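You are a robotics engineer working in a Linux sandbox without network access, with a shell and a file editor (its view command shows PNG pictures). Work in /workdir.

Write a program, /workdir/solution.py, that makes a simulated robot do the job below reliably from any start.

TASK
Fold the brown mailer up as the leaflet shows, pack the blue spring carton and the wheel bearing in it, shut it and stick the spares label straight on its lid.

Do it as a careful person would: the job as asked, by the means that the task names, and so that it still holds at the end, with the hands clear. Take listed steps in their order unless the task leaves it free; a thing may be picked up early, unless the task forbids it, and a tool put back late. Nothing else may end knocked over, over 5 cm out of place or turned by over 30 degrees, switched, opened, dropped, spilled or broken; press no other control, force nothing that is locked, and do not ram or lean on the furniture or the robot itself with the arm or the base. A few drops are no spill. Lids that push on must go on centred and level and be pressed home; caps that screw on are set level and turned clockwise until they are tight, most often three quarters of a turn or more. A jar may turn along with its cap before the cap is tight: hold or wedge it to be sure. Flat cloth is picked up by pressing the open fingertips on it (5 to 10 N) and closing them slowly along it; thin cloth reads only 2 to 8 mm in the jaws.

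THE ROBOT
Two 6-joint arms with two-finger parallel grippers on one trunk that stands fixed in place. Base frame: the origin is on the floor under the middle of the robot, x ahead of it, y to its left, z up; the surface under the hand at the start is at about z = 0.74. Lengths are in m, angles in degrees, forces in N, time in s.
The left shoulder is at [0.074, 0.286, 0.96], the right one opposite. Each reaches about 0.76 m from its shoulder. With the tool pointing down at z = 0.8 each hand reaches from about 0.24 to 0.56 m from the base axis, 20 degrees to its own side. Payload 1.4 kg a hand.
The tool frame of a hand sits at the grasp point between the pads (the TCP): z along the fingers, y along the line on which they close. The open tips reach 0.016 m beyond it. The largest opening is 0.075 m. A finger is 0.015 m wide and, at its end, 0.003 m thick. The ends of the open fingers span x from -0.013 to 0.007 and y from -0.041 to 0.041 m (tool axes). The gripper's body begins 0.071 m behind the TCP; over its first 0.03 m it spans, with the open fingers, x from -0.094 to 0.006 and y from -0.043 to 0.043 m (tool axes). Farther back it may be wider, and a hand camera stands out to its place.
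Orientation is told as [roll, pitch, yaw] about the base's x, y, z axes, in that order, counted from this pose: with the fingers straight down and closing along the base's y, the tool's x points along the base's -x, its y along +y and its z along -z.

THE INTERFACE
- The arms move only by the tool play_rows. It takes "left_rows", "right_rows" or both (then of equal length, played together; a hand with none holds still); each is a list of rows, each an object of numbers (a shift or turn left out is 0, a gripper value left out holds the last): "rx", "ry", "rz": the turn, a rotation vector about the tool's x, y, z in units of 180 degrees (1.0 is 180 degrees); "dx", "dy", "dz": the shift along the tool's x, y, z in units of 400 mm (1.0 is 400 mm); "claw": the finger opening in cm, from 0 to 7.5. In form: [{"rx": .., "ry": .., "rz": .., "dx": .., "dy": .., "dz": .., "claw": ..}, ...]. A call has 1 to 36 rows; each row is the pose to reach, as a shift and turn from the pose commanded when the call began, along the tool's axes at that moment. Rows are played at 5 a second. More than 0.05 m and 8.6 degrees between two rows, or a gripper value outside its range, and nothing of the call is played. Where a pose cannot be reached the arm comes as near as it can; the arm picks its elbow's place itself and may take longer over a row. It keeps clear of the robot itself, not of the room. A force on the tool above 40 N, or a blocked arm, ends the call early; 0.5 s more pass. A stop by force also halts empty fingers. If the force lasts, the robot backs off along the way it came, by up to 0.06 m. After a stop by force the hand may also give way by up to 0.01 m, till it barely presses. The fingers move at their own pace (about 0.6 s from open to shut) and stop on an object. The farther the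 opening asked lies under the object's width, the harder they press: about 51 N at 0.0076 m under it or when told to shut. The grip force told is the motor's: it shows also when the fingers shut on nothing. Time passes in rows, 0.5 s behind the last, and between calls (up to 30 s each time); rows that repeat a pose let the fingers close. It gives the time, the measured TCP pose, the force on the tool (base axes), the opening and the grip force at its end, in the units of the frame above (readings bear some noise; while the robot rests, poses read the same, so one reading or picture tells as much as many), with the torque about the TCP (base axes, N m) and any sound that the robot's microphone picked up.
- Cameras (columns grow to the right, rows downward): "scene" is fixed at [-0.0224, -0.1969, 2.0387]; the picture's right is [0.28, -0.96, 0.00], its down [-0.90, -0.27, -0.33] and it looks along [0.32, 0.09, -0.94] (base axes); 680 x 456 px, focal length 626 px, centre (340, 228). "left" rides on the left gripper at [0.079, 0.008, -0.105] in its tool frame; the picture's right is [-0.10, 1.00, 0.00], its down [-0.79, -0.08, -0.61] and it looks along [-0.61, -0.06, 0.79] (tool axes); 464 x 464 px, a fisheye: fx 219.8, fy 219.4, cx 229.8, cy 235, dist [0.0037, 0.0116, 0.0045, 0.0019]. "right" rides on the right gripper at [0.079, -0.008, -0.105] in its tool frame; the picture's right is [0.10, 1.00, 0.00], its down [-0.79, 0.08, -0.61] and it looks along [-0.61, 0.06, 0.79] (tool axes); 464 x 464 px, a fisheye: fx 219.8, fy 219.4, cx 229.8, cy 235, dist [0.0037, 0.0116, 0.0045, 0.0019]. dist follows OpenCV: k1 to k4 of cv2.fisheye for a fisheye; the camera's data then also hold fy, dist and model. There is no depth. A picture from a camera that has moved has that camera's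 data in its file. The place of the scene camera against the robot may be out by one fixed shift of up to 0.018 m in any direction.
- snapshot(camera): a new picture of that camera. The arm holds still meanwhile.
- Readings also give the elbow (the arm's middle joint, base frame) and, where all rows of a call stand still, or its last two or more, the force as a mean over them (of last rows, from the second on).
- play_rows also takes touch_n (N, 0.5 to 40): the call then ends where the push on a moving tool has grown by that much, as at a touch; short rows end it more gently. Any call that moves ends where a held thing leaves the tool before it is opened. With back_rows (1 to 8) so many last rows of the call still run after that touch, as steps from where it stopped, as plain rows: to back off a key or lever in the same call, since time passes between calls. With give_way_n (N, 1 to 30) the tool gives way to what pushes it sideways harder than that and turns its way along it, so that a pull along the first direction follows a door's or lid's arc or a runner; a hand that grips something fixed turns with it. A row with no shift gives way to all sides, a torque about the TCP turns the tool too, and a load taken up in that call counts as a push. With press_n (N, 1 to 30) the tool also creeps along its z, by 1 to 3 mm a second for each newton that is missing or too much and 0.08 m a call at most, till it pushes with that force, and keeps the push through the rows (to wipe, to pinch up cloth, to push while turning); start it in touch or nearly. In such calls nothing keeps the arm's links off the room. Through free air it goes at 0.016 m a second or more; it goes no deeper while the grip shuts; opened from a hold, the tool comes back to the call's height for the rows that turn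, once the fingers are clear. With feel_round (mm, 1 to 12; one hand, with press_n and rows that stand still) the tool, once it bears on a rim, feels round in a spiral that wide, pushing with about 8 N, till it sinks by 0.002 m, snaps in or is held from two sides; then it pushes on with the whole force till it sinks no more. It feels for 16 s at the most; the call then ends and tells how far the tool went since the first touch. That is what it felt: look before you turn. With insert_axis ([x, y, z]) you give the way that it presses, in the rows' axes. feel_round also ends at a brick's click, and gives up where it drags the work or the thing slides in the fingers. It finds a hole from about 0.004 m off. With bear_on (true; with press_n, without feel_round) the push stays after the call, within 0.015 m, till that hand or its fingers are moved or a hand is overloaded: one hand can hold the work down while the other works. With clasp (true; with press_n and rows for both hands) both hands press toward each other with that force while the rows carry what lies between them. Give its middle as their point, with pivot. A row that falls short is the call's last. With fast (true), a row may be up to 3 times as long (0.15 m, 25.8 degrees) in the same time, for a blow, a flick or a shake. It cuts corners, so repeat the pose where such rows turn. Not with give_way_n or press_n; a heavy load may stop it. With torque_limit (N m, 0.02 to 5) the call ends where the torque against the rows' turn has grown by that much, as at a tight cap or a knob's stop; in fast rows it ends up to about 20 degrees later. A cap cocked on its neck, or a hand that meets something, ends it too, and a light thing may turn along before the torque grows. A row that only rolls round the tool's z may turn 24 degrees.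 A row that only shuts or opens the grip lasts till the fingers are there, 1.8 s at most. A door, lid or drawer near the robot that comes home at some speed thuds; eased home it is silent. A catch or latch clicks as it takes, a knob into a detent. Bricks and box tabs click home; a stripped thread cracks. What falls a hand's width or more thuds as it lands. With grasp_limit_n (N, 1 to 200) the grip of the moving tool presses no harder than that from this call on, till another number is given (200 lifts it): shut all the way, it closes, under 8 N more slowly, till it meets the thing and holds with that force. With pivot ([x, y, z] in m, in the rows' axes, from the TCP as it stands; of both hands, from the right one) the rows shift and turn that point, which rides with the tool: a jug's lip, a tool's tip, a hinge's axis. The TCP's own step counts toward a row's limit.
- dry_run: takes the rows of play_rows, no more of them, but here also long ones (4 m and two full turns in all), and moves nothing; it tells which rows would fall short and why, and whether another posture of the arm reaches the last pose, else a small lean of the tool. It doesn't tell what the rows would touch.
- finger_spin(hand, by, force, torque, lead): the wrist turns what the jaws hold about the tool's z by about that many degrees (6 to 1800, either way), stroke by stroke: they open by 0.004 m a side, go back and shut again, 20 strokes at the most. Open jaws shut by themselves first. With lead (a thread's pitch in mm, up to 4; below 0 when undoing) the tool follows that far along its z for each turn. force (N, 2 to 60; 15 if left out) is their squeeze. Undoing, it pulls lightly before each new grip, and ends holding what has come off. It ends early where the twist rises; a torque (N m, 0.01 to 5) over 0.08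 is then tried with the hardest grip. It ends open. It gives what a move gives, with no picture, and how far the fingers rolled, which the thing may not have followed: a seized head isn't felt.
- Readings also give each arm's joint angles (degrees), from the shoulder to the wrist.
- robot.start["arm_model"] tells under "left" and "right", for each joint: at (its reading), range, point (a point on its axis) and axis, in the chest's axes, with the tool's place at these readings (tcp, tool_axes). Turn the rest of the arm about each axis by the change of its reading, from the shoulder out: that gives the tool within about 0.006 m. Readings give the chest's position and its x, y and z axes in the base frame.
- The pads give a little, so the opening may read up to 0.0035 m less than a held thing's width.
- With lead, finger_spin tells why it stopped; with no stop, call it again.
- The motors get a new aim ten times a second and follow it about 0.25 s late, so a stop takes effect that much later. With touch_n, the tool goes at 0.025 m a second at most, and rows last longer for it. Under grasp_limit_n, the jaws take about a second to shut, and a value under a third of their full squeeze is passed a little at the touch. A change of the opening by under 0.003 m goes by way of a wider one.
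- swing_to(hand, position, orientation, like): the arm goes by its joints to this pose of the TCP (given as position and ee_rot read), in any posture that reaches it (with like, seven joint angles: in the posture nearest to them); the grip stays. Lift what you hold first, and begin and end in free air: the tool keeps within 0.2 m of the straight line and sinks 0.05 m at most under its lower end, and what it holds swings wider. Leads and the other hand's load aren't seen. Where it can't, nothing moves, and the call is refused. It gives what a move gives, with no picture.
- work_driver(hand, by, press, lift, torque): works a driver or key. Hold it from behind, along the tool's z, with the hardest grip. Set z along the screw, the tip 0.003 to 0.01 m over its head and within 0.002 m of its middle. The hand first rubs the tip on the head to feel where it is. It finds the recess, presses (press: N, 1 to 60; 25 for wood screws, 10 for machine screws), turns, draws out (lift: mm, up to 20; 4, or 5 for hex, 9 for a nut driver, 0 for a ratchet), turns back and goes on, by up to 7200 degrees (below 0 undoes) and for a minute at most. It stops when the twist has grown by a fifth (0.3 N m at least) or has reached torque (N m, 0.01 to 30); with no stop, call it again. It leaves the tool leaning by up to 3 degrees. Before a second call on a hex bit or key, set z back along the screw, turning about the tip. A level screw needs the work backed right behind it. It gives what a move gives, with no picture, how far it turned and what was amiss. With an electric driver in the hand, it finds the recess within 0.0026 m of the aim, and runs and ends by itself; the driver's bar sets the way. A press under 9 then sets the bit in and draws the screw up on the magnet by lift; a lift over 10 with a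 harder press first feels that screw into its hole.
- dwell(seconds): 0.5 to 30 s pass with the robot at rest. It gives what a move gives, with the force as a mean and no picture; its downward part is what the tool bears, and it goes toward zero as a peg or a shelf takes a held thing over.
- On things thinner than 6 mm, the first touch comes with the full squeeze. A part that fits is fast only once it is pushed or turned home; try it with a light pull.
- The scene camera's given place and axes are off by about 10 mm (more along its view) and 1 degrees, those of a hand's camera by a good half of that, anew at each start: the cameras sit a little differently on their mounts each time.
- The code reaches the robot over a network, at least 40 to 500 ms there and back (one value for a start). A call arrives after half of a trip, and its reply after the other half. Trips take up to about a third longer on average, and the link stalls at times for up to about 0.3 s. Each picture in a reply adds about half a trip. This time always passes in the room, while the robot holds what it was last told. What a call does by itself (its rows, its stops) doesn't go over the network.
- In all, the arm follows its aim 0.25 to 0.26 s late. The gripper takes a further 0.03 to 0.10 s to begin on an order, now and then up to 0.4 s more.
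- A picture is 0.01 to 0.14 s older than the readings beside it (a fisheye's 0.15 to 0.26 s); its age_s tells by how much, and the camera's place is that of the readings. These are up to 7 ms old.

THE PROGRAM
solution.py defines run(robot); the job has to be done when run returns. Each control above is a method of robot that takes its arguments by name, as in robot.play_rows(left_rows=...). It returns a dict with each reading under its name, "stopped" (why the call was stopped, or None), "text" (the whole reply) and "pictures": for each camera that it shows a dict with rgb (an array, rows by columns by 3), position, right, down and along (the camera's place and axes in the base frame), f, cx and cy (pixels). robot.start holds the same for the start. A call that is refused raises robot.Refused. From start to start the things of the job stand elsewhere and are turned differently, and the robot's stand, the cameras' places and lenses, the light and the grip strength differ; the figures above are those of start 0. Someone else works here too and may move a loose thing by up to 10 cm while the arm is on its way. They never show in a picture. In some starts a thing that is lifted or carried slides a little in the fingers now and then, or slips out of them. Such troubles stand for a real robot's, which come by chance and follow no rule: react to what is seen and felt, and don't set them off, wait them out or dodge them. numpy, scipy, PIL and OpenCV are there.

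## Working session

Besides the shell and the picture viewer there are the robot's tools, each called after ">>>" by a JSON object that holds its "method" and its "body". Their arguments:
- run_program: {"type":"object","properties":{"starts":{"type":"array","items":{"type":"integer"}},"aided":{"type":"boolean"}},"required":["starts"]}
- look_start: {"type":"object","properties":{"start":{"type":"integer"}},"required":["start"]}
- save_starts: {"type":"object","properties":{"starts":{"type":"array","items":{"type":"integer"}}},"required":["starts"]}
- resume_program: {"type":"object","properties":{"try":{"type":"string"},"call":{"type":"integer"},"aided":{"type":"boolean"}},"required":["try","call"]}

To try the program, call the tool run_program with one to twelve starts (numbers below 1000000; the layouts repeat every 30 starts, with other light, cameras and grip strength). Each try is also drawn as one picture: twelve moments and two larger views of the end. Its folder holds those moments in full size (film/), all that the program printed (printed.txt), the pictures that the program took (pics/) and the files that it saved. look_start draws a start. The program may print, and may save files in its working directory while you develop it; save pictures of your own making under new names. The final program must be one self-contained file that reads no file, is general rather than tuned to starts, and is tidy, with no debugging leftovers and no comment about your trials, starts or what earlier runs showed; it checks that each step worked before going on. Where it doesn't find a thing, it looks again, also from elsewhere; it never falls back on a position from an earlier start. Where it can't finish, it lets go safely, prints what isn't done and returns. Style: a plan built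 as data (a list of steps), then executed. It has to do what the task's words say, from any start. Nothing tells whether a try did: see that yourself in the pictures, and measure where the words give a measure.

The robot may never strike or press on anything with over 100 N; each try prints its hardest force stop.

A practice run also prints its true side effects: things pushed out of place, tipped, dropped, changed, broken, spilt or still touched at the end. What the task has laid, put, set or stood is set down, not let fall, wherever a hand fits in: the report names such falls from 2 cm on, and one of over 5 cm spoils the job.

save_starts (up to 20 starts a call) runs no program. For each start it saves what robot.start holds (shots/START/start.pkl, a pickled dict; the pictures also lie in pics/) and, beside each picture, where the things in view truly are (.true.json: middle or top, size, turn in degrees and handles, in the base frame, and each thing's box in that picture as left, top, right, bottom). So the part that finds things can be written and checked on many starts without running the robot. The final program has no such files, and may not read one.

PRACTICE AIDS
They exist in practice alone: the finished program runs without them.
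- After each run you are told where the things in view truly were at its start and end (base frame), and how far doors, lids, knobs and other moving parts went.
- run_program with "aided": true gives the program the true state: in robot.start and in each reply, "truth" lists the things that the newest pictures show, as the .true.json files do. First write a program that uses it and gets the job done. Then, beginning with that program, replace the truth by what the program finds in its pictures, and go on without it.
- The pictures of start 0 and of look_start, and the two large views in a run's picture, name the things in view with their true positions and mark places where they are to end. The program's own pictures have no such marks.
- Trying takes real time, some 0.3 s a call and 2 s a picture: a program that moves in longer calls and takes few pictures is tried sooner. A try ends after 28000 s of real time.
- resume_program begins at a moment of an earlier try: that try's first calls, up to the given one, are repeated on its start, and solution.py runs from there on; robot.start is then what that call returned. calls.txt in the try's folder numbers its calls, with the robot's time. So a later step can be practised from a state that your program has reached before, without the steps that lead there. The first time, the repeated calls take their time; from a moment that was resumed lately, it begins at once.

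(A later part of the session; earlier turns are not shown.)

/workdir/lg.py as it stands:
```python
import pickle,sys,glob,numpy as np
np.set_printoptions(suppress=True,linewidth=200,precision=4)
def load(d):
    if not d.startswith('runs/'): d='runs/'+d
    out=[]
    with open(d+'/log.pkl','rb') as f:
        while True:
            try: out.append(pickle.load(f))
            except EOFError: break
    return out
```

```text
truly, parts that move: brown mailer lid turns from 90 (shut) to 0 (open) degrees: -0 at the start, -0 to 2.8 on the way, 0.5 at the end; brown mailer tuck flap turns from 90 (shut) to 0 (open) degrees: -0 at the start, -0 to 70 on the way, 35.7 at the end; brown mailer left lid wing turns from 90 (shut) to 0 (open) degrees: 0 at the start, -0.1 to 0.2 on the way, 0.2 at the end; brown mailer back wall turns from 90 (shut) to 0 (open) degrees: -0 at the start, -0.3 to 0.1 on the way, 0 at the end; brown mailer right lid wing turns from 90 (shut) to 0 (open) degrees: 0 at the start, 0 to 0.4 on the way, 0.4 at the end; brown mailer left back ear turns from 90 (shut) to 0 (open) degrees: 0 at the start, 0 to 0.4 on the way, 0.4 at the end; brown mailer right back ear turns from 90 (shut) to 0 (open) degrees: 0 at the start, 0 to 0.3 on the way, 0.3 at the end; brown mailer left outer wall turns from 90 (shut) to 0 (open) degrees: -0 at the start, -0 to 0.3 on the way, 0 at the end

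start 244: the program ran to its end; ended at 1171 s after 490 calls; force stops 0; side effects: none; picture: runs/069_start244/film.png
truly, at the start (base frame, m): brown mailer middle [0.447, -0.015, 0.741], turned 70.0 degrees; blue spring carton middle [0.565, 0.283, 0.749], turned -110.0 degrees; brown mailer inside top [0.443, -0.014, 0.743], turned 70.0 degrees; wheel bearing middle [0.454, 0.325, 0.748], turned -176.0 degrees; spares label middle [0.384, -0.357, 0.815], turned -53.0 degrees; brown mailer left back ear middle [0.328, -0.094, 0.741], turned to 0.0 degrees (shut 90.0, open 0.0); brown mailer left lid wing middle [0.251, -0.054, 0.741], turned to 0.0 degrees (shut 90.0, open 0.0); brown mailer left outer wall middle [0.405, -0.131, 0.741], turned to -0.0 degrees (shut 90.0, open 0.0); brown mailer left wall top middle [0.394, -0.162, 0.741], turned to 0.0 degrees (shut 90.0, open 0.0); brown mailer back wall middle [0.366, 0.014, 0.741], turned to -0.0 degrees (shut 90.0, open 0.0); brown mailer right lid wing middle [0.322, 0.141, 0.741], turned to 0.0 degrees (shut 90.0, open 0.0); brown mailer left inner wall middle [0.383, -0.192, 0.741], turned to 0.0 degrees (shut 90.0, open 0.0); brown mailer lid middle [0.287, 0.043, 0.741], turned to -0.0 degrees (shut 90.0, open 0.0); brown mailer right back ear middle [0.407, 0.121, 0.741], turned to 0.0 degrees (shut 90.0, open 0.0); brown mailer left front ear middle [0.487, -0.152, 0.741], turned to -0.0 degrees (shut 90.0, open 0.0); brown mailer tuck flap middle [0.211, 0.07, 0.741], turned to -0.0 degrees (shut 90.0, open 0.0)
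truly, at the end (base frame, m): brown mailer middle [0.431, 0.038, 0.741], turned -79.0 degrees; spares label middle [0.431, 0.018, 0.8], turned -79.0 degrees; brown mailer left wall top middle [0.414, 0.126, 0.801], turned to 81.2 degrees (shut 90.0, open 0.0); brown mailer left outer wall middle [0.413, 0.129, 0.771], turned to 89.6 degrees (shut 90.0, open 0.0); brown mailer left inner wall middle [0.415, 0.123, 0.773], turned to 98.1 degrees (shut 90.0, open 0.0); label feeder middle [0.414, -0.334, 0.777], turned -53.0 degrees; brown mailer left lid wing middle [0.417, 0.114, 0.777], turned to 102.9 degrees (shut 90.0, open 0.0)
truly, parts that move: brown mailer left back ear turns from 90 (shut) to 0 (open) degrees: 0 at the start, -6.8 to 172 on the way, 89.5 at the end; brown mailer left lid wing turns from 90 (shut) to 0 (open) degrees: 0 at the start, 0 to 171.6 on the way, 102.9 at the end; brown mailer left outer wall turns from 90 (shut) to 0 (open) degrees: -0 at the start, -0 to 90.6 on the way, 89.6 at the end; brown mailer left wall top turns from 90 (shut) to 0 (open) degrees: 0 at the start, 0 to 98.4 on the way, 81.2 at the end; brown mailer back wall turns from 90 (shut) to 0 (open) degrees: -0 at the start, -0.1 to 139.3 on the way, 91.3 at the end; brown mailer right lid wing turns from 90 (shut) to 0 (open) degrees: 0 at the start, 0 to 171.7 on the way, 100.2 at the end; brown mailer left inner wall turns from 90 (shut) to 0 (open) degrees: 0 at the start, 0 to 111 on the way, 98.1 at the end; brown mailer lid turns from 90 (shut) to 0 (open) degrees: -0 at the start, -1.1 to 91.1 on the way, 91.1 at the end

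start 2: the program ran to its end; ended at 1063 s after 491 calls; force stops 0; side effects: none; picture: runs/069_start2/film.png
truly, at the start (base frame, m): brown mailer middle [0.482, -0.135, 0.741], turned -109.0 degrees; blue spring carton middle [0.406, 0.163, 0.749], turned -151.0 degrees; brown mailer inside top [0.486, -0.136, 0.743], turned -109.0 degrees; wheel bearing middle [0.571, 0.121, 0.748], turned -164.0 degrees; spares label middle [0.584, -0.396, 0.815], turned -110.0 degrees; brown mailer right front ear middle [0.365, -0.216, 0.741], turned to -0.0 degrees (shut 90.0, open 0.0); brown mailer right wall top middle [0.432, -0.282, 0.741], turned to 0.0 degrees (shut 90.0, open 0.0); brown mailer right outer wall middle [0.442, -0.251, 0.741], turned to -0.0 degrees (shut 90.0, open 0.0); brown mailer right inner wall middle [0.421, -0.313, 0.741], turned to 0.0 degrees (shut 90.0, open 0.0); brown mailer front wall middle [0.401, -0.107, 0.741], turned to 0.0 degrees (shut 90.0, open 0.0); brown mailer right back ear middle [0.525, -0.271, 0.741], turned to 0.0 degrees (shut 90.0, open 0.0); brown mailer back wall middle [0.564, -0.163, 0.741], turned to -0.0 degrees (shut 90.0, open 0.0); brown mailer left front ear middle [0.44, 0.001, 0.741], turned to -0.0 degrees (shut 90.0, open 0.0); brown mailer right lid wing middle [0.611, -0.288, 0.741], turned to 0.0 degrees (shut 90.0, open 0.0); brown mailer left outer wall middle [0.522, -0.018, 0.741], turned to -0.0 degrees (shut 90.0, open 0.0); label feeder middle [0.62, -0.409, 0.777], turned -110.0 degrees
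truly, at the end (base frame, m): brown mailer middle [0.431, 0.026, 0.741], turned -81.0 degrees; spares label middle [0.435, 0.007, 0.8], turned -81.0 degrees; label feeder middle [0.619, -0.409, 0.777], turned -110.0 degrees; brown mailer left wall top middle [0.417, 0.115, 0.801], turned to 81.9 degrees (shut 90.0, open 0.0); brown mailer left outer wall middle [0.416, 0.119, 0.771], turned to 89.6 degrees (shut 90.0, open 0.0); brown mailer left inner wall middle [0.417, 0.111, 0.772], turned to 97.3 degrees (shut 90.0, open 0.0); brown mailer left lid wing middle [0.419, 0.105, 0.777], turned to 94.9 degrees (shut 90.0, open 0.0)
truly, parts that move: brown mailer right front ear turns from 90 (shut) to 0 (open) degrees: -0 at the start, -18.7 to 159.5 on the way, 89.5 at the end; brown mailer right wall top turns from 90 (shut) to 0 (open) degrees: 0 at the start, 0 to 98.8 on the way, 81.8 at the end; brown mailer right outer wall turns from 90 (shut) to 0 (open) degrees: -0 at the start, -0 to 90.6 on the way, 89.6 at the end; brown mailer right inner wall turns from 90 (shut) to 0 (open) degrees: 0 at the start, 0 to 110.6 on the way, 97.5 at the end; brown mailer front wall turns from 90 (shut) to 0 (open) degrees: 0 at the start, 0 to 144.6 on the way, 85.7 at the end; brown mailer right back ear turns from 90 (shut) to 0 (open) degrees: 0 at the start, -1.3 to 172 on the way, 89.5 at the end; brown mailer back wall turns from 90 (shut) to 0 (open) degrees: -0 at the start, -0.2 to 138.3 on the way, 91.3 at the end; brown mailer left front ear turns from 90 (shut) to 0 (open) degrees: -0 at the start, -18.7 to 172 on the way, 89.5 at the end

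start 21: the program ran to its end; ended at 1028 s after 489 calls; force stops 0; side effects: none; picture: runs/069_start21/film.png
truly, at the start (base frame, m): brown mailer middle [0.482, 0.005, 0.741], turned 85.0 degrees; blue spring carton middle [0.469, 0.448, 0.749], turned 110.0 degrees; brown mailer inside top [0.478, 0.005, 0.743], turned 85.0 degrees; wheel bearing middle [0.425, 0.223, 0.748], turned 117.0 degrees; spares label middle [0.493, -0.325, 0.815], turned -109.0 degrees; brown mailer left lid wing middle [0.303, -0.085, 0.741], turned to 0.0 degrees (shut 90.0, open 0.0); brown mailer right lid wing middle [0.319, 0.122, 0.741], turned to 0.0 degrees (shut 90.0, open 0.0); brown mailer left back ear middle [0.388, -0.103, 0.741], turned to 0.0 degrees (shut 90.0, open 0.0); brown mailer right back ear middle [0.407, 0.126, 0.741], turned to 0.0 degrees (shut 90.0, open 0.0); brown mailer lid middle [0.312, 0.019, 0.741], turned to -0.0 degrees (shut 90.0, open 0.0); brown mailer right wall top middle [0.494, 0.16, 0.741], turned to 0.0 degrees (shut 90.0, open 0.0); brown mailer right inner wall middle [0.497, 0.193, 0.741], turned to 0.0 degrees (shut 90.0, open 0.0); brown mailer back wall middle [0.396, 0.012, 0.741], turned to -0.0 degrees (shut 90.0, open 0.0); brown mailer right outer wall middle [0.492, 0.128, 0.741], turned to -0.0 degrees (shut 90.0, open 0.0); brown mailer left outer wall middle [0.472, -0.118, 0.741], turned to -0.0 degrees (shut 90.0, open 0.0); brown mailer tuck flap middle [0.232, 0.025, 0.741], turned to -0.0 degrees (shut 90.0, open 0.0)
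truly, at the end (base frame, m): brown mailer middle [0.442, 0.034, 0.741], turned -74.0 degrees; spares label middle [0.447, 0.015, 0.8], turned -74.0 degrees; label feeder middle [0.529, -0.338, 0.777], turned -109.0 degrees; brown mailer left wall top middle [0.417, 0.121, 0.801], turned to 82.1 degrees (shut 90.0, open 0.0); brown mailer left outer wall middle [0.416, 0.124, 0.771], turned to 89.6 degrees (shut 90.0, open 0.0); brown mailer left inner wall middle [0.418, 0.117, 0.772], turned to 97.2 degrees (shut 90.0, open 0.0); brown mailer left lid wing middle [0.42, 0.11, 0.777], turned to 98.5 degrees (shut 90.0, open 0.0)
truly, parts that move: brown mailer left lid wing turns from 90 (shut) to 0 (open) degrees: 0 at the start, 0 to 164.3 on the way, 98.5 at the end; brown mailer right lid wing turns from 90 (shut) to 0 (open) degrees: 0 at the start, 0 to 168.5 on the way, 99.5 at the end; brown mailer left back ear turns from 90 (shut) to 0 (open) degrees: 0 at the start, -4.9 to 169.1 on the way, 89.5 at the end; brown mailer right back ear turns from 90 (shut) to 0 (open) degrees: 0 at the start, -1.2 to 171.9 on the way, 89.5 at the end; brown mailer lid turns from 90 (shut) to 0 (open) degrees: -0 at the start, -2.1 to 91.1 on the way, 91.1 at the end; brown mailer right wall top turns from 90 (shut) to 0 (open) degrees: 0 at the start, 0 to 98.6 on the way, 81.8 at the end; brown mailer right inner wall turns from 90 (shut) to 0 (open) degrees: 0 at the start, 0 to 110.8 on the way, 97.4 at the end; brown mailer back wall turns from 90 (shut) to 0 (open) degrees: -0 at the start, -0.1 to 138 on the way, 91.3 at the end

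start 28: the program ran to its end; ended at 1152 s after 479 calls; force stops 0; side effects: none; picture: runs/069_start28/film.png
truly, at the start (base frame, m): brown mailer middle [0.475, 0.161, 0.742], turned -90.0 degrees; blue spring carton middle [0.665, 0.534, 0.749], turned 58.0 degrees; brown mailer inside top [0.479, 0.161, 0.743], turned -90.0 degrees; wheel bearing middle [0.574, 0.369, 0.748], turned -132.0 degrees; spares label middle [0.621, -0.205, 0.815], turned -113.0 degrees; brown mailer right front ear middle [0.39, 0.046, 0.742], turned to 0.0 degrees (shut 90.0, open 0.0); brown mailer right inner wall middle [0.474, -0.027, 0.742], turned to 0.0 degrees (shut 90.0, open 0.0); brown mailer right wall top middle [0.474, 0.005, 0.742], turned to 0.0 degrees (shut 90.0, open 0.0); brown mailer right outer wall middle [0.474, 0.038, 0.742], turned to 0.0 degrees (shut 90.0, open 0.0); brown mailer front wall middle [0.389, 0.161, 0.742], turned to 0.0 degrees (shut 90.0, open 0.0); brown mailer right back ear middle [0.559, 0.046, 0.742], turned to -0.0 degrees (shut 90.0, open 0.0); brown mailer left front ear middle [0.39, 0.276, 0.742], turned to -0.0 degrees (shut 90.0, open 0.0); brown mailer back wall middle [0.561, 0.161, 0.742], turned to 0.0 degrees (shut 90.0, open 0.0); brown mailer left inner wall middle [0.475, 0.349, 0.742], turned to 0.0 degrees (shut 90.0, open 0.0); brown mailer left outer wall middle [0.475, 0.284, 0.742], turned to -0.0 degrees (shut 90.0, open 0.0); brown mailer right lid wing middle [0.646, 0.057, 0.742], turned to 0.0 degrees (shut 90.0, open 0.0)
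truly, at the end (base frame, m): brown mailer middle [0.439, 0.03, 0.741], turned -85.0 degrees; spares label middle [0.444, 0.011, 0.8], turned -86.0 degrees; brown mailer left wall top middle [0.431, 0.12, 0.801], turned to 81.1 degrees (shut 90.0, open 0.0); brown mailer left outer wall middle [0.431, 0.123, 0.771], turned to 89.6 degrees (shut 90.0, open 0.0); brown mailer left inner wall middle [0.431, 0.116, 0.773], turned to 98.1 degrees (shut 90.0, open 0.0); brown mailer left back ear middle [0.462, 0.123, 0.769], turned to 89.5 degrees (shut 90.0, open 0.0); brown mailer left lid wing middle [0.432, 0.107, 0.777], turned to 102.7 degrees (shut 90.0, open 0.0)
truly, parts that move: brown mailer right front ear turns from 90 (shut) to 0 (open) degrees: 0 at the start, -18.1 to 159.8 on the way, 89.5 at the end; brown mailer right inner wall turns from 90 (shut) to 0 (open) degrees: 0 at the start, 0 to 110.7 on the way, 96.5 at the end; brown mailer right wall top turns from 90 (shut) to 0 (open) degrees: 0 at the start, 0 to 98.8 on the way, 82.7 at the end; brown mailer right outer wall turns from 90 (shut) to 0 (open) degrees: 0 at the start, 0 to 90.6 on the way, 89.6 at the end; brown mailer front wall turns from 90 (shut) to 0 (open) degrees: 0 at the start, 0 to 144.4 on the way, 85.8 at the end; brown mailer right back ear turns from 90 (shut) to 0 (open) degrees: -0 at the start, -1.2 to 172 on the way, 89.5 at the end; brown mailer left front ear turns from 90 (shut) to 0 (open) degrees: -0 at the start, -18.1 to 172 on the way, 89.5 at the end; brown mailer back wall turns from 90 (shut) to 0 (open) degrees: 0 at the start, -0.1 to 138.2 on the way, 91.3 at the end

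start 29: the program ran to its end; ended at 1059 s after 496 calls; force stops 0; side effects: none; picture: runs/069_start29/film.png
truly, at the start (base frame, m): brown mailer middle [0.319, 0.033, 0.741], turned -117.0 degrees; blue spring carton middle [0.515, 0.166, 0.749], turned 53.0 degrees; brown mailer inside top [0.323, 0.031, 0.743], turned -117.0 degrees; wheel bearing middle [0.366, 0.274, 0.748], turned 159.0 degrees; spares label middle [0.437, -0.383, 0.815], turned -115.0 degrees; brown mailer right back ear middle [0.342, -0.108, 0.741], turned to 0.0 degrees (shut 90.0, open 0.0); brown mailer right wall top middle [0.248, -0.106, 0.741], turned to 0.0 degrees (shut 90.0, open 0.0); brown mailer right inner wall middle [0.233, -0.134, 0.741], turned to 0.0 degrees (shut 90.0, open 0.0); brown mailer right outer wall middle [0.263, -0.077, 0.741], turned to -0.0 degrees (shut 90.0, open 0.0); brown mailer left front ear middle [0.296, 0.174, 0.741], turned to -0.0 degrees (shut 90.0, open 0.0); brown mailer right lid wing middle [0.424, -0.138, 0.741], turned to 0.0 degrees (shut 90.0, open 0.0); brown mailer left outer wall middle [0.375, 0.142, 0.741], turned to -0.0 degrees (shut 90.0, open 0.0); brown mailer front wall middle [0.243, 0.072, 0.741], turned to 0.0 degrees (shut 90.0, open 0.0); brown mailer left wall top middle [0.39, 0.171, 0.741], turned to 0.0 degrees (shut 90.0, open 0.0); brown mailer right front ear middle [0.191, -0.03, 0.741], turned to -0.0 degrees (shut 90.0, open 0.0); brown mailer back wall middle [0.396, -0.007, 0.741], turned to -0.0 degrees (shut 90.0, open 0.0)
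truly, at the end (base frame, m): brown mailer middle [0.432, 0.036, 0.741], turned -80.0 degrees; spares label middle [0.436, 0.02, 0.8], turned -79.0 degrees; label feeder middle [0.471, -0.399, 0.777], turned -115.0 degrees; brown mailer left wall top middle [0.416, 0.125, 0.801], turned to 81.4 degrees (shut 90.0, open 0.0); brown mailer left outer wall middle [0.415, 0.128, 0.771], turned to 89.6 degrees (shut 90.0, open 0.0); brown mailer left inner wall middle [0.416, 0.121, 0.773], turned to 97.8 degrees (shut 90.0, open 0.0); brown mailer left back ear middle [0.446, 0.13, 0.769], turned to 89.5 degrees (shut 90.0, open 0.0); brown mailer left lid wing middle [0.418, 0.113, 0.777], turned to 99.5 degrees (shut 90.0, open 0.0)
truly, parts that move: brown mailer right back ear turns from 90 (shut) to 0 (open) degrees: 0 at the start, -1.1 to 172 on the way, 89.5 at the end; brown mailer right wall top turns from 90 (shut) to 0 (open) degrees: 0 at the start, 0 to 98.2 on the way, 82.3 at the end; brown mailer right inner wall turns from 90 (shut) to 0 (open) degrees: 0 at the start, 0 to 111 on the way, 97 at the end; brown mailer right outer wall turns from 90 (shut) to 0 (open) degrees: -0 at the start, -0 to 90.5 on the way, 89.6 at the end; brown mailer left front ear turns from 90 (shut) to 0 (open) degrees: -0 at the start, -19.5 to 171.9 on the way, 89.5 at the end; brown mailer right lid wing turns from 90 (shut) to 0 (open) degrees: 0 at the start, 0 to 172 on the way, 101.3 at the end; brown mailer left outer wall turns from 90 (shut) to 0 (open) degrees: -0 at the start, -0 to 90.6 on the way, 89.6 at the end; brown mailer front wall turns from 90 (shut) to 0 (open) degrees: 0 at the start, 0 to 145 on the way, 86.9 at the end
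```

```bash
cd /workdir && cat sm.sh; sh sm.sh 069 | cut -c1-200
```

```text
# summary of runs: sh sm.sh 044
for d in runs/$1_start*; do echo "== ${d#runs/} $(grep '##' $d/notes.txt | tail -1 | cut -d' ' -f1,3-9) | $(tail -1 $d/notes.txt | cut -c1-70)"; grep -h 'Trouble\|CRASH\|FAIL\|label seen\|!! .*\(force\|block\|row\)' $d/notes.txt | sed 's/## t[0-9]* Trouble while trying to/T:/' | cut -c1-130; grep '##' $d/notes.txt | cut -d' ' -f4- | uniq -c | awk '$1>1' | sed 's/^ */  x/'; done
== 069_start2 490 t1062 The mailer is packed, shut and | 491 label true [2. 1. -2.] -0.1
138 T: stand the back wall up: there is no room to raise the back wall
455 label seen [4. 4.] 2.4 agree 0.97 score 0.78 true [2. 4. 11.] -0.0
490 label seen [2. 1.] -0.2 agree 1.00 score 0.85 true [2. 1. -2.] -0.1
== 069_start21 488 t1028 The mailer is packed, shut and | 489 label true [3. -0. -2.] -0.0
315 T: pack the bearing: the bearing isn't in the hand
453 label seen [5. 3.] 1.9 agree 0.93 score 0.70 true [3. 4. 13.] -0.1
488 label seen [3. 1.] -0.3 agree 0.96 score 0.76 true [3. -0. -2.] -0.0
== 069_start219 566 t1221 Not done: see that the label | 567 label true [-14. -11. -2.] -7.0
21 T: get the carton out of the way: the carton isn't in the hand
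163 T: stand the back wall up: there is no room to raise the back wall
479 !! left hand row 3 (row 3: the arm would meet the other arm; short by 0.0
481 !! left hand row 1 (row 1: the arm would meet the other arm; short by 0.0
482 !! left hand row 1 (row 1: the arm would meet the other arm; short by 0.0
492 !! left hand row 2 (row 2: the arm would meet the other arm; short by 0.0
494 !! left hand row 1 (row 1: the arm would meet the other arm; short by 0.0
495 !! left hand row 1 (row 1: the arm would meet the other arm; short by 0.0
500 T: take the label: it didn't take
506 !! left hand row 6 (row 6: the arm would meet the robot's body; short by
508 !! left hand row 1 (row 1: the arm would meet the robot's body; short by
512 !! left hand row 10 (row 10: the arm would meet the other arm; short by 0
521 label seen [-32. 0.] -10.7 agree 0.51 score 0.42 true [-10. 3. 26.] -0.7
556 label seen [-11. -14.] -4.1 agree 0.84 score 0.65 true [-14. -11. -2.] -7.0
557 label seen [-11. -14.] -4.1 agree 0.84 score 0.65 true [-14. -11. -2.] -7.0
557 T: see that the label sits straight: it didn't take
559 label seen [-11. -13.] -4.1 agree 0.84 score 0.65 true [-14. -11. -2.] -7.0
560 label seen [-11. -14.] -4.1 agree 0.84 score 0.65 true [-14. -11. -2.] -7.0
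560 T: see that the label sits straight: it didn't take
562 label seen [-11. -13.] -4.1 agree 0.84 score 0.65 true [-14. -11. -2.] -7.0
563 label seen [-11. -13.] -4.1 agree 0.82 score 0.65 true [-14. -11. -2.] -7.0
563 T: see that the label sits straight: it didn't take
565 label seen [-11. -13.] -4.1 agree 0.84 score 0.65 true [-14. -11. -2.] -7.0
566 label seen [-11. -14.] -4.1 agree 0.84 score 0.65 true [-14. -11. -2.] -7.0
566 T: see that the label sits straight: it didn't take
  x2 take the label
  x2 see that the label sits straight
  x2 see that the label sits straight
  x2 see that the label sits straight
  x2 see that the label sits straight
== 069_start224 166 t321 Not done: pick the front wall | 167 label true [136. -392. 13.] -86.8
131 !! stopped in the force on the tool passed its limit at 40 N (the readings
132 !! right hand row 1 (row 1: joint 4 at its end (1 is at the shoulder); sho
134 !! right hand row 1 (row 1: joint 4 at its end (1 is at the shoulder); sho
135 !! right hand row 1 (row 1: joint 4 at its end (1 is at the shoulder); sho
136 !! right hand row 1 (row 1: joint 4 at its end (1 is at the shoulder); sho
137 !! right hand row 1 (row 1: joint 4 at its end (1 is at the shoulder); sho
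138 !! right hand row 1 (row 1: joint 4 at its end (1 is at the shoulder); sho
138 T: pick the front wall up: the right hand can't get to its place
139 !! right hand row 1 (row 1: joint 4 at its end (1 is at the shoulder); sho
140 !! right hand row 1 (row 1: joint 4 at its end (1 is at the shoulder); sho
141 !! right hand row 1 (row 1: joint 4 at its end (1 is at the shoulder); sho
142 !! right hand row 1 (row 1: joint 4 at its end (1 is at the shoulder); sho
143 !! right hand row 1 (row 1: joint 4 at its end (1 is at the shoulder); sho
144 !! right hand row 1 (row 1: joint 4 at its end (1 is at the shoulder); sho
145 !! right hand row 1 (row 1: joint 4 at its end (1 is at the shoulder); sho
145 T: pick the front wall up: the right hand can't get to its place
146 !! right hand row 1 (row 1: joint 4 at its end (1 is at the shoulder); sho
147 !! right hand row 1 (row 1: joint 4 at its end (1 is at the shoulder); sho
148 !! right hand row 1 (row 1: joint 4 at its end (1 is at the shoulder); sho
149 !! right hand row 1 (row 1: joint 4 at its end (1 is at the shoulder); sho
150 !! right hand row 1 (row 1: joint 4 at its end (1 is at the shoulder); sho
151 !! right hand row 1 (row 1: joint 4 at its end (1 is at the shoulder); sho
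152 !! right hand row 1 (row 1: joint 4 at its end (1 is at the shoulder); sho
152 T: pick the front wall up: the right hand can't get to its place
153 !! right hand row 1 (row 1: joint 4 at its end (1 is at the shoulder); sho
154 !! right hand row 1 (row 1: joint 4 at its end (1 is at the shoulder); sho
155 !! right hand row 1 (row 1: joint 4 at its end (1 is at the shoulder); sho
156 !! right hand row 1 (row 1: joint 4 at its end (1 is at the shoulder); sho
157 !! right hand row 1 (row 1: joint 4 at its end (1 is at the shoulder); sho
158 !! right hand row 1 (row 1: joint 4 at its end (1 is at the shoulder); sho
159 !! right hand row 1 (row 1: joint 4 at its end (1 is at the shoulder); sho
159 T: pick the front wall up: the right hand can't get to its place
160 !! right hand row 1 (row 1: joint 4 at its end (1 is at the shoulder); sho
161 !! right hand row 1 (row 1: joint 4 at its end (1 is at the shoulder); sho
162 !! right hand row 1 (row 1: joint 4 at its end (1 is at the shoulder); sho
163 !! right hand row 1 (row 1: joint 4 at its end (1 is at the shoulder); sho
164 !! right hand row 1 (row 1: joint 4 at its end (1 is at the shoulder); sho
165 !! right hand row 1 (row 1: joint 4 at its end (1 is at the shoulder); sho
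166 !! right hand row 1 (row 1: joint 4 at its end (1 is at the shoulder); sho
  x4 Trouble while trying to pick the front wall up: the right hand can't get to its place
== 069_start244 489 t1170 The mailer is packed, shut and | 490 label true [2. -4. -2.] -0.1
86 T: draw the blank to where there is room: the tuck flap is out of reach
454 label seen [2. -2.] -1.9 agree 0.89 score 0.24 None
489 label seen [4. -6.] 2.1 agree 0.90 score 0.73 true [2. -4. -2.] -0.1
== 069_start262 574 t1223 Not done: take the label; lay | 575 label true [20. 103. -62.] 67.9
249 !! stopped in the force on the tool passed its limit at 40 N (the readings
359 T: pack the bearing: the bearing has moved
502 T: take the label: the feeder isn't to be seen
526 T: take the label: the feeder isn't to be seen
550 T: take the label: the feeder isn't to be seen
574 T: take the label: the feeder isn't to be seen
  x2 pick the tuck flap up
== 069_start28 478 t1150 The mailer is packed, shut and | 479 label true [2. 3. -2.] -1.0
443 label seen [4. 5.] -1.0 agree 0.97 score 0.78 true [3. 6. 11.] -0.4
478 label seen [3. 4.] -1.1 agree 0.95 score 0.81 true [2. 3. -2.] -1.0
== 069_start29 495 t1058 The mailer is packed, shut and | 496 label true [-0. 1. -2.] 0.8
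460 label seen [-1. 2.] -0.1 agree 0.97 score 0.78 true [-1. 5. 12.] 0.7
495 label seen [0. -0.] 1.1 agree 0.96 score 0.81 true [-0. 1. -2.] 0.8
== 069_start32 614 t1362 The mailer is packed, shut and | 615 label true [2. -1. -2.] 1.1
170 T: stand the back wall up: there is no room to raise the back wall
455 T: shut the lid: the tuck flap doesn't follow the finger
481 T: shut the lid: the tuck flap doesn't follow the finger
503 T: shut the lid: the tuck flap doesn't follow the finger
576 label seen [2. 1.] 2.6 agree 0.93 score 0.78 None
611 label seen [4. -2.] 5.2 agree 0.88 score 0.72 true [2. -1. -2.] 1.1
612 label seen [4. -2.] 5.2 agree 0.88 score 0.72 true [2. -1. -2.] 1.1
612 T: see that the label sits straight: it didn't take
614 label seen [4. -2.] 4.2 agree 0.88 score 0.72 true [2. -1. -2.] 1.1
  x2 see that the label sits straight
== 069_start44 484 t1061 The mailer is packed, shut and | 485 label true [-3. -3. -2.] -0.9
449 label seen [0. 1.] 4.4 agree 0.93 score 0.68 true [-4. 2. 13.] -1.0
484 label seen [-3. -3.] -1.1 agree 0.86 score 0.65 true [-3. -3. -2.] -0.9
== 069_start48 466 t1164 The mailer is packed, shut and | 467 label true [1. 1. -2.] -0.8
431 label seen [2. 2.] 0.5 agree 0.97 score 0.78 true [1. 4. 11.] -0.8
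466 label seen [1. 1.] -0.8 agree 0.99 score 0.85 true [1. 1. -2.] -0.8
== 069_start9 462 t1114 Not done: take the label; lay | 463 label true [409. -232. 13.] -19.0
432 !! left hand row 28 (row 28: the arm would meet the other arm; short by 0
434 !! left hand row 2 (row 2: the arm would meet the other arm; short by 0.0
436 !! left hand row 1 (row 1: the arm would meet the other arm; short by 0.0
436 T: take the label: the left hand can't get to its place
440 !! left hand row 28 (row 28: the arm would meet the other arm; short by 0
442 !! left hand row 1 (row 1: the arm would meet the other arm; short by 0.0
444 !! left hand row 1 (row 1: the arm would meet the other arm; short by 0.0
444 T: take the label: the left hand can't get to its place
448 !! left hand row 28 (row 28: the arm would meet the other arm; short by 0
449 !! left hand row 1 (row 1: the arm would meet the other arm; short by 0.0
450 !! left hand row 1 (row 1: the arm would meet the other arm; short by 0.0
452 !! left hand row 1 (row 1: the arm would meet the other arm; short by 0.0
452 T: take the label: the left hand can't get to its place
456 !! left hand row 28 (row 28: the arm would meet the other arm; short by 0
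457 !! left hand row 1 (row 1: the arm would meet the other arm; short by 0.0
458 !! left hand row 1 (row 1: the arm would meet the other arm; short by 0.0
460 !! left hand row 1 (row 1: the arm would meet the other arm; short by 0.0
460 T: take the label: the left hand can't get to its place
```

```bash
cd /workdir && grep -E "^(12[0-9]|13[0-4]) " runs/069_start224/notes.txt | cut -c1-200; python - <<'E'
import lg
for d in lg.load('069_start224'):
    if 127<=d['n']<=134: print(d['n'],d['what'],d.get('right_joint angles'),d.get('right_position'),d.get('right_contact_force'),d.get('stopped'))
    if d['n'] in (131,132): print(d['text'][:1100])
E
echo; grep -E "^(24[5-9]|25[0-1]|47[0-9]|48[0-9]|49[0-9]|50[0-2]) " runs/069_start262/notes.txt | cut -c1-150
```

```text
120 scoop R[-58 -115 16]g30/0F[-2 -1 -3]
121 look r 130 0.99 3 [0 0 0] dbox -12 6 1.2
122 scoop R[-60 -90 20]g30/0F[-1 0 -1] fw=8 box 412 63 -29
123 scoop R[-60 -95 29]g0/44F[0 1 -2] box 417 71 -30
124 scoop R[-59 -112 50]g36/0F[-1 -1 0]
125 look r 146 0.98 8 [4 -23 0] dbox -13 6 1.3
127 look r 105 0.97 0 [0 -1 0] dbox -14 6 1.3
128 prise R[-56 -90 0]g74/0F[0 3 21]
129 prise R[-56 -95 -1]g57/11F[-1 1 22] box 416 69 -29
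130 prise R[-57 -88 6]g57/15F[-2 -6 22] fw=21
130 TIGHT r -26 joint 4 prise
131 !! stopped in the force on the tool passed its limit at 40 N (the readings
131 prise R[-60 -93 18]g54/0F[-1 -4 1] fw=11 box 418 67 -31
131 TIGHT r -32 joint 4 prise
132 !! right hand row 1 (row 1: joint 4 at its end (1 is at the shoulder); sho
132 prise R[-59 -91 19]g74/0F[-1 -7 1]
133 look r 85 0.97 3 [0 -1 -1] dbox -13 8 1.2
134 !! right hand row 1 (row 1: joint 4 at its end (1 is at the shoulder); sho
134 None R[-59 -87 17]g56/0F[0 -6 0]
134 TIGHT r -47 joint 4 go
127 snapshot None None None None
128 play_rows [50.3, 44.8, 0.0, 94.3, 42.6, 74.1, -101.3] [0.3204, 0.0203, 0.7551] [1.5, 3.0, 20.9] None
129 play_rows [50.4, 45.2, 0.0, 93.9, 44.0, 74.6, -101.0] [0.318, 0.0163, 0.7546] [-0.5, -0.4, 20.7] None
130 play_rows [51.1, 56.7, 0.0, 70.7, 67.4, 75.4, -100.5] [0.3216, 0.0241, 0.7638] [-4.5, -4.3, 21.7] None
131 play_rows [52.0, 70.2, 0.0, 44.8, 91.0, 76.9, -98.1] [0.3182, 0.0231, 0.7765] [-2.7, -2.8, 0.5] stopped in row 6 (right hand): the force on the tool passed its limit at 40 N (the readings are from after the stop); the commanded pose is now the measured one
t: 287.6
left_position: [0.3475, 0.503, 0.96]
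left_ee_rot: [-1.4, -17.4, 39.3]
left_contact_force: [-1.0, -0.3, 0.4]
left_wrist_torque: [-0.02, 0.0, -0.02]
left_finger_gap: 0.0359
left_gripper_force: 0.0
left_joint angles: [-35.8, 10.9, 0.0, 96.7, 54.9, 89.7, 3.3]
left_elbow: [0.1177, 0.3428, 1.2188]
right_position: [0.3182, 0.0231, 0.7765]
right_ee_rot: [24.8, -15.3, 143.8]
right_contact_force: [-2.7, -2.8, 0.5]
right_wrist_torque: [-0.05, 0.02, -0.02]
right_finger_gap: 0.0539
right_gripper_force: 0.0
right_joint angles: [52.0, 70.2, 0.0, 44.8, 91.0, 76.9, -98.1]
right_elbow: [0.2251, -0.0878, 1.0505]
right joints allow a turn about the tool's z of: [0.0, 0.0]
chest position: [-0.0001, 0.0001, 0.9599]
chest axes: [[1.0, 0.0, 0.0001], [0.0, 1.0, 0.0001], [-0.0001, -0.0001, 1.0]]
stops so far: 1, the hardest at 40 N
stopped in row 6 (right hand): the force on the tool passed its limit at 40 N (the readings are from after the stop); the commanded pose is now the measured one
132 play_rows [52.0, 70.3, 0.0, 44.5, 90.9, 76.9, -98.1] [0.3194, 0.0245, 0.7771] [-4.0, -6.1, 1.3] None
t: 288.4
left_position: [0.3474, 0.5032, 0.9601]
left_ee_rot: [-1.4, -17.5, 39.3]
left_contact_force: [-0.1, 0.1, 0.7]
left_wrist_torque: [0.02, 0.01, 0.02]
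left_finger_gap: 0.0359
left_gripper_force: 0.1
left_joint angles: [-35.8, 10.8, 0.0, 96.7, 54.9, 89.7, 3.3]
left_elbow: [0.1177, 0.3428, 1.2188]
right_position: [0.3194, 0.0245, 0.7771]
right_ee_rot: [24.5, -15.2, 143.8]
right_contact_force: [-4.0, -6.1, 1.3]
right_wrist_torque: [0.05, -0.01, -0.01]
right_finger_gap: 0.0741
right_gripper_force: 0.0
right_joint angles: [52.0, 70.3, 0.0, 44.5, 90.9, 76.9, -98.1]
right_elbow: [0.2251, -0.0878, 1.0505]
right hand out of reach, approached as far as the arm can: row 1 (row 1: joint 4 at its end (1 is at the shoulder); short by 0.009 m and 2.0 degrees)
right joints allow a turn about the tool's z of: [0.0, 0.0]
chest position: [0.0, 0.0001, 0.9599]
chest axes: [[1.0, 0.0, 0.0], [0.0, 1.0, 0.0], [0.0, 0.0, 1.0]]
stops so far: 1, the hardest at 40 N
133 snapshot None None None None
134 play_rows [52.0, 70.3, 0.0, 44.4, 89.8, 76.9, -98.1] [0.3218, 0.0281, 0.7753] [-3.3, -5.2, 0.1] None

245 hold_do L[-38 44 193]g2/56F[1 0 6] row=19
246 look s 228 0.99 1 dbox -11 1 -0.2 rbe-7
247 hold_do L[-38 44 192]g2/56F[0 1 6] row=21
247 ## t572 roll the right wall over the ears
248 hold_do L[-38 48 193]g2/55F[1 -1 7]
249 !! stopped in the force on the tool passed its limit at 40 N (the readings
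250 heed L[-38 47 193]g2/56F[1 0 8] bw=88 tf=41 box 421 180 -84
250 None R[404 46 65]g0/43F[-1 1 0]
251 go R[410 20 103]g0/42F[0 1 -1]
470 trace R[4 -46 64]g58/0F[0 -1 1] l=84 tf=94 box 441 31 -83
471 trace R[5 -48 67]g64/0F[2 -3 2]
472 trace R[4 -48 63]g66/0F[2 -3 2] l=90 tf=90
473 press_l R[4 -50 58]g66/0F[0 1 10] l=91 tf=88
474 press_l R[0 -47 128]g66/0F[0 -1 -1]
475 press_l L[6 135 55]g74/0F[0 1 0]
476 look r 81 0.99 2 [5 5 0] dbox -13 4 0.1 rlw-4
479 look s 127 0.95 3 dbox -12 0 0.1
479 ## t1035 take the label
479 chose label_way ((right label 1 0 0 0.0) 54 52 -20) 8 other arm
481 look r 84 0.94 1 [1 0 0] dbox -12 0 -0.0 rlw-4
481 see feeder r NO
482 see feeder s NO
484 see feeder s NO
486 see feeder l NO
488 see feeder l NO
490 see feeder l NO
492 see feeder l NO
495 see feeder r NO
497 see feeder r NO
499 see feeder r NO
501 see feeder r NO
502 ## t1082 Trouble while trying to take the label: the feeder isn't to be seen
```

```bash
cd /workdir && grep -E "see feeder|chose pick_up_way" runs/069_start262/notes.txt | head -8; grep -E "chose pick_up_way|^(10[0-9]|11[0-9]) " runs/069_start224/notes.txt | cut -c1-150; python - <<'E'
import lg
for d in lg.load('069_start262'):
    if 247<=d['n']<=252: print(d['n'],d['what'],d.get('right_joint angles'),d.get('right_position'),d.get('right_contact_force'),d.get('stopped'))
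last=None
for d in lg.load('069_start262'):
    for t in d.get('truth',[]):
        if t['name'] in ('spares label','label feeder'):
            k=(t['name'],[round(v,2) for v in t['centre']],round(t['yaw']/3))
            if not last or k not in last: print(d['n'],d['what'],t['name'],t['centre'],t['yaw']); last=(last or [])+[k]
E
sed -n '/def prising/,/def scooping/p;/def pick_up_path/,/^$/p' src/spots.py; sed -n '/^class Chain/,$p' src/core.py
```

```text
16 see feeder s [-7. 6.] -4
40 chose pick_up_way None 10 none
40 chose pick_up_way None 10 none
47 chose pick_up_way None 10 none
54 chose pick_up_way None 10 none
61 chose pick_up_way None 10 none
68 chose pick_up_way None 10 none
75 chose pick_up_way (left tuck flap 1 -15 0 0.0) 21 trunk
40 chose pick_up_way None 10 none
40 chose pick_up_way None 10 none
47 chose pick_up_way None 10 none
54 chose pick_up_way None 10 none
61 chose pick_up_way None 10 none
68 chose pick_up_way (left tuck flap 1 -15 0 0.0) 24 softness
68 chose pick_up_way (left tuck flap 1 -15 0 0.0) 24 softness
68 chose pick_up_way (left tuck flap 1 -5 0 0.0) 34 softness
100 look l 130 0.94 1 [1 3 0] dbox -11 3 1.3
100 chose back_way ((left tuck flap 1 -38 0 0.0) (10 -36 40)) 14 front wall
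100 chose front_way (left front wall -1 -32 0 0.0) 20 trunk
100 chose pick_up_way (right front wall 1 -15 60 0.0) 13 joint 3
100 ## t222 pick the front wall up
100 chose pick_up_way (right front wall 1 -15 60 0.0) 13 joint 3
103 look r 109 0.98 5 [5 1 -2] dbox -13 5 1.0
104 prise R[-54 -90 1]g74/0F[-1 3 21]
105 prise R[-54 -95 0]g57/14F[1 1 22]
106 prise R[-56 -89 8]g56/11F[-1 -5 22] fw=12
107 prise R[-56 -86 14]g56/10F[0 -6 19] fw=21
107 TIGHT r -3 joint 4 prise
108 prise R[-48 -68 47]g74/0F[-1 0 -1] fw=4
109 look r 108 0.97 3 [-1 3 -2] dbox -13 4 0.6
111 look r 104 0.98 1 [-1 -1 1] dbox -12 4 0.7
112 prise R[-58 -90 1]g74/0F[0 4 22]
113 prise R[-59 -96 0]g56/12F[-1 1 23] box 405 51 -28
114 prise R[-59 -89 8]g56/10F[-2 -5 22] fw=16
115 prise R[-60 -85 13]g55/15F[-1 -4 20] fw=28
115 TIGHT r -13 joint 4 prise
116 prise R[-47 -43 42]g74/0F[-1 -2 0] fw=6
117 look r 108 0.98 1 [0 2 -1] dbox -13 5 0.8
119 look r 142 0.99 3 [0 0 2] dbox -12 6 1.2
247 play_rows [-106.8, 5.5, 0.0, 102.9, 53.8, 91.1, 3.6] [-0.0356, -0.6143, 0.9603] [0.7, -0.6, 0.4] None
248 play_rows [-106.8, 5.5, 0.0, 102.9, 53.8, 91.1, 3.6] [-0.0356, -0.6143, 0.9603] [0.4, -1.1, -0.5] None
249 play_rows [1.6, 24.5, 0.0, 126.3, -15.3, 74.7, 32.2] [0.493, -0.2214, 0.8271] [-1.2, -0.1, -1.2] stopped in row 21 (right hand): the force on the tool passed its limit at 40 N (the readings are from after the stop); the commanded pose is now the measured one
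250 play_rows [1.6, 24.5, 0.0, 126.3, -15.3, 74.6, 32.2] [0.4928, -0.2214, 0.8268] [0.6, 0.8, 0.3] None
251 play_rows [-0.4, 14.3, 0.0, 129.7, -8.0, 72.7, 31.0] [0.4683, -0.2318, 0.8641] [1.3, 0.2, -0.7] None
252 play_rows [22.4, 27.5, 0.0, 131.2, -28.1, 69.9, 38.2] [0.428, -0.0588, 0.818] [0.1, 0.4, 0.3] None
0 start spares label [0.5, -0.156, 0.815] -80.0
9 play_rows label feeder [0.538, -0.15, 0.777] -80.0
215 play_rows spares label [0.548, 0.007, 0.74] -15.0
    def prising(self, height, roll, gap, press=0.0, claw=None):
        return self.spot(LENGTH[self.stance.name] - 68, 3 + height, -roll, -1, gap, (0, -press), claw)

    def scooping(self, inside, height, push=0.0):
    def pick_up_path(self):
        return [self.prising(0, -3.5, 74, 21, 74), self.prising(0, 17, 60, 20, 60), self.scooping(-14, 4),
                self.scooping(14, 4), self.on(70, 45, 4, 3)]

class Chain:
    """One arm's six joints, from the model that the robot gives at the start."""

    def __init__(self, start, side):
        model = start["arm_model"][side]
        keep = [i for i, a in enumerate(model["axis"]) if np.linalg.norm(a) > 0.5]
        self.keep = keep
        self.at = np.array(model["at"])[keep]
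        self.limits = np.array(model["range"])[keep]
        self.axes = [unit(model["axis"][i]) for i in keep]
        chest = np.array(start["chest position"])
        self.points = [np.array(model["point"][i]) + chest for i in keep]
        u, _, v = np.linalg.svd(np.array(model["tool_axes"]).T)
        self.tool = frame(u @ v, np.array(model["tcp"]) + chest)
        wrist = self.points[5] + self.axes[5] * ((self.points[4] - self.points[5]) @ self.axes[5])
        self.wrist = carry(inverse(self.tool), wrist)
        out = unit((wrist - self.points[0]) * (1, 1, 0))
        plane = np.array([((p - self.points[0]) @ out, p[2]) for p in (*self.points[1:4], wrist)])
        self.shoulder, self.lengths = plane[0], np.linalg.norm(np.diff(plane, axis=0), axis=1)
        self.zero = self.angles(self.tool)
        self.senses = np.sign(wrap(self.angles(self.forward(self.at + 2.0)) - self.zero))

    def links(self, q):
        t, out = np.eye(4), []
        for axis, point, angle in zip(self.axes, self.points, q - self.at):
            t = t @ about(axis, point, angle)
            out.append(t)
        return out

    def forward(self, q):
        return self.links(q)[-1] @ self.tool

    def jacobian(self, q):
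        links = self.links(q)
        tool = links[-1] @ self.tool
        axes = np.array([t[:3, :3] @ a for t, a in zip(links, self.axes)])
        points = np.array([carry(t, p) for t, p in zip(links, self.points)])
        return tool, np.hstack([np.cross(axes, tool[:3, 3] - points), axes]).T

    def weight_torque(self, q):
        """The torque of the arm's own weight about each joint (N m)."""
        links = self.links(q)
        points = np.array([carry(t, p) for t, p in zip(links, self.points)])
        axes = np.array([t[:3, :3] @ a for t, a in zip(links, self.axes)])
        centres = np.array([points[0], *(points[1:4] + points[2:5]) / 2, points[5],
                            carry(links[-1] @ self.tool, (-0.04, 0, -0.085))])
        masses = np.array([0.0, 1.47, 0.98, 0.47, 0.4, 0.55])
        moments = np.cumsum((centres * masses[:, None])[::-1], 0)[::-1]
        levers = moments - points * np.cumsum(masses[::-1])[::-1, None]
        return -9.81 * (levers[:, 1] * axes[:, 0] - levers[:, 0] * axes[:, 1])

    def angles(self, tool):
        """The six angles that make up a posture, each from a zero of its own (degrees)."""
        wrist = carry(tool, self.wrist)
        bearing = np.arctan2(*(wrist - self.points[0])[1::-1])
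        out = np.array([np.cos(bearing), np.sin(bearing), 0.0])
        across, fingers = np.cross(UP, out), tool[:3, 2]
        dip = np.arctan2(-fingers[2], fingers @ out)
        upper, fore, last = self.lengths
        reach = (wrist - self.points[0]) @ out - self.shoulder[0] - last * np.cos(dip)
        rise = wrist[2] - self.shoulder[1] + last * np.sin(dip)
        bend = np.arccos(np.clip((reach ** 2 + rise ** 2 - upper ** 2 - fore ** 2) / (2 * upper * fore), -1, 1))
        lift = -np.arctan2(rise, reach) - np.arctan2(fore * np.sin(bend), upper + fore * np.cos(bend))
        swivel = np.sin(dip) * out + np.cos(dip) * UP
        roll = np.arctan2(swivel @ tool[:3, 1], -swivel @ tool[:3, 0])
        return np.degrees([bearing, lift, bend, dip - lift - bend, np.arcsin(fingers @ across), roll])

    def solve(self, goal):
        """Joint angles for a pose of the tool, whether or not the joints go that far."""
        return self.at + self.senses * wrap(self.angles(goal) - self.zero)

    def slack(self, q):
        """By how many degrees each joint keeps off its nearer end."""
        return np.minimum(q - self.limits[:, 0], self.limits[:, 1] - q)

    def spare(self, q):
        """How much farther the arm would reach if its elbow were straight (m)."""
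        bend = self.zero[2] + self.senses[2] * (q[2] - self.at[2])
        return self.lengths[:2].sum() * (1 - np.cos(np.radians(bend) / 2))


# ----------------------------------------------------------------- cameras

class View:
    """A picture with its lens and its place."""

    def __init__(self, data):
        self.rgb = np.asarray(data["rgb"])
        u, _, v = np.linalg.svd(np.array([data["right"], data["down"], data["along"]], float).T)
        self.pose = frame(u @ v, data["position"])
        self.f = np.array([data["f"], data.get("fy", data["f"])], float)
        self.centre = np.array([data["cx"], data["cy"]], float)
        self.dist = np.array(data["dist"], float) if "dist" in data else None

    def bend(self, angle):
        k, a = self.dist, angle * angle
        return angle * (1 + a * (k[0] + a * (k[1] + a * (k[2] + a * k[3]))))

    def pixels(self, local):
        """Pixels of points given in the camera's own frame."""
        if self.dist is None:
            return local[..., :2] / np.maximum(local[..., 2:], 1e-6) * self.f + self.centre
        r = np.linalg.norm(local[..., :2], axis=-1, keepdims=True) + 1e-12
        return local[..., :2] / r * self.bend(np.arctan2(r, local[..., 2:])) * self.f + self.centre

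    def project(self, points):
        return self.pixels(carry(inverse(self.pose), points))

    def rays(self, pixels):
        """Unit rays, in the camera's own frame."""
        xy = (np.asarray(pixels, float) - self.centre) / self.f
        r = np.linalg.norm(xy, axis=-1, keepdims=True) + 1e-12
        if self.dist is None:
            angle = np.arctan(r)
        else:
            angle = np.minimum(r, 1.6)
            for _ in range(8):
                angle -= 0.8 * (self.bend(angle) - np.minimum(r, 1.6))
        return np.concatenate([xy / r * np.sin(angle), np.cos(angle)], -1)

    def onto(self, pixels, height):
        rays = self.rays(pixels) @ self.pose[:3, :3].T
        return self.pose[:3, 3] + rays * ((height - self.pose[2, 3]) / rays[..., 2:])
```

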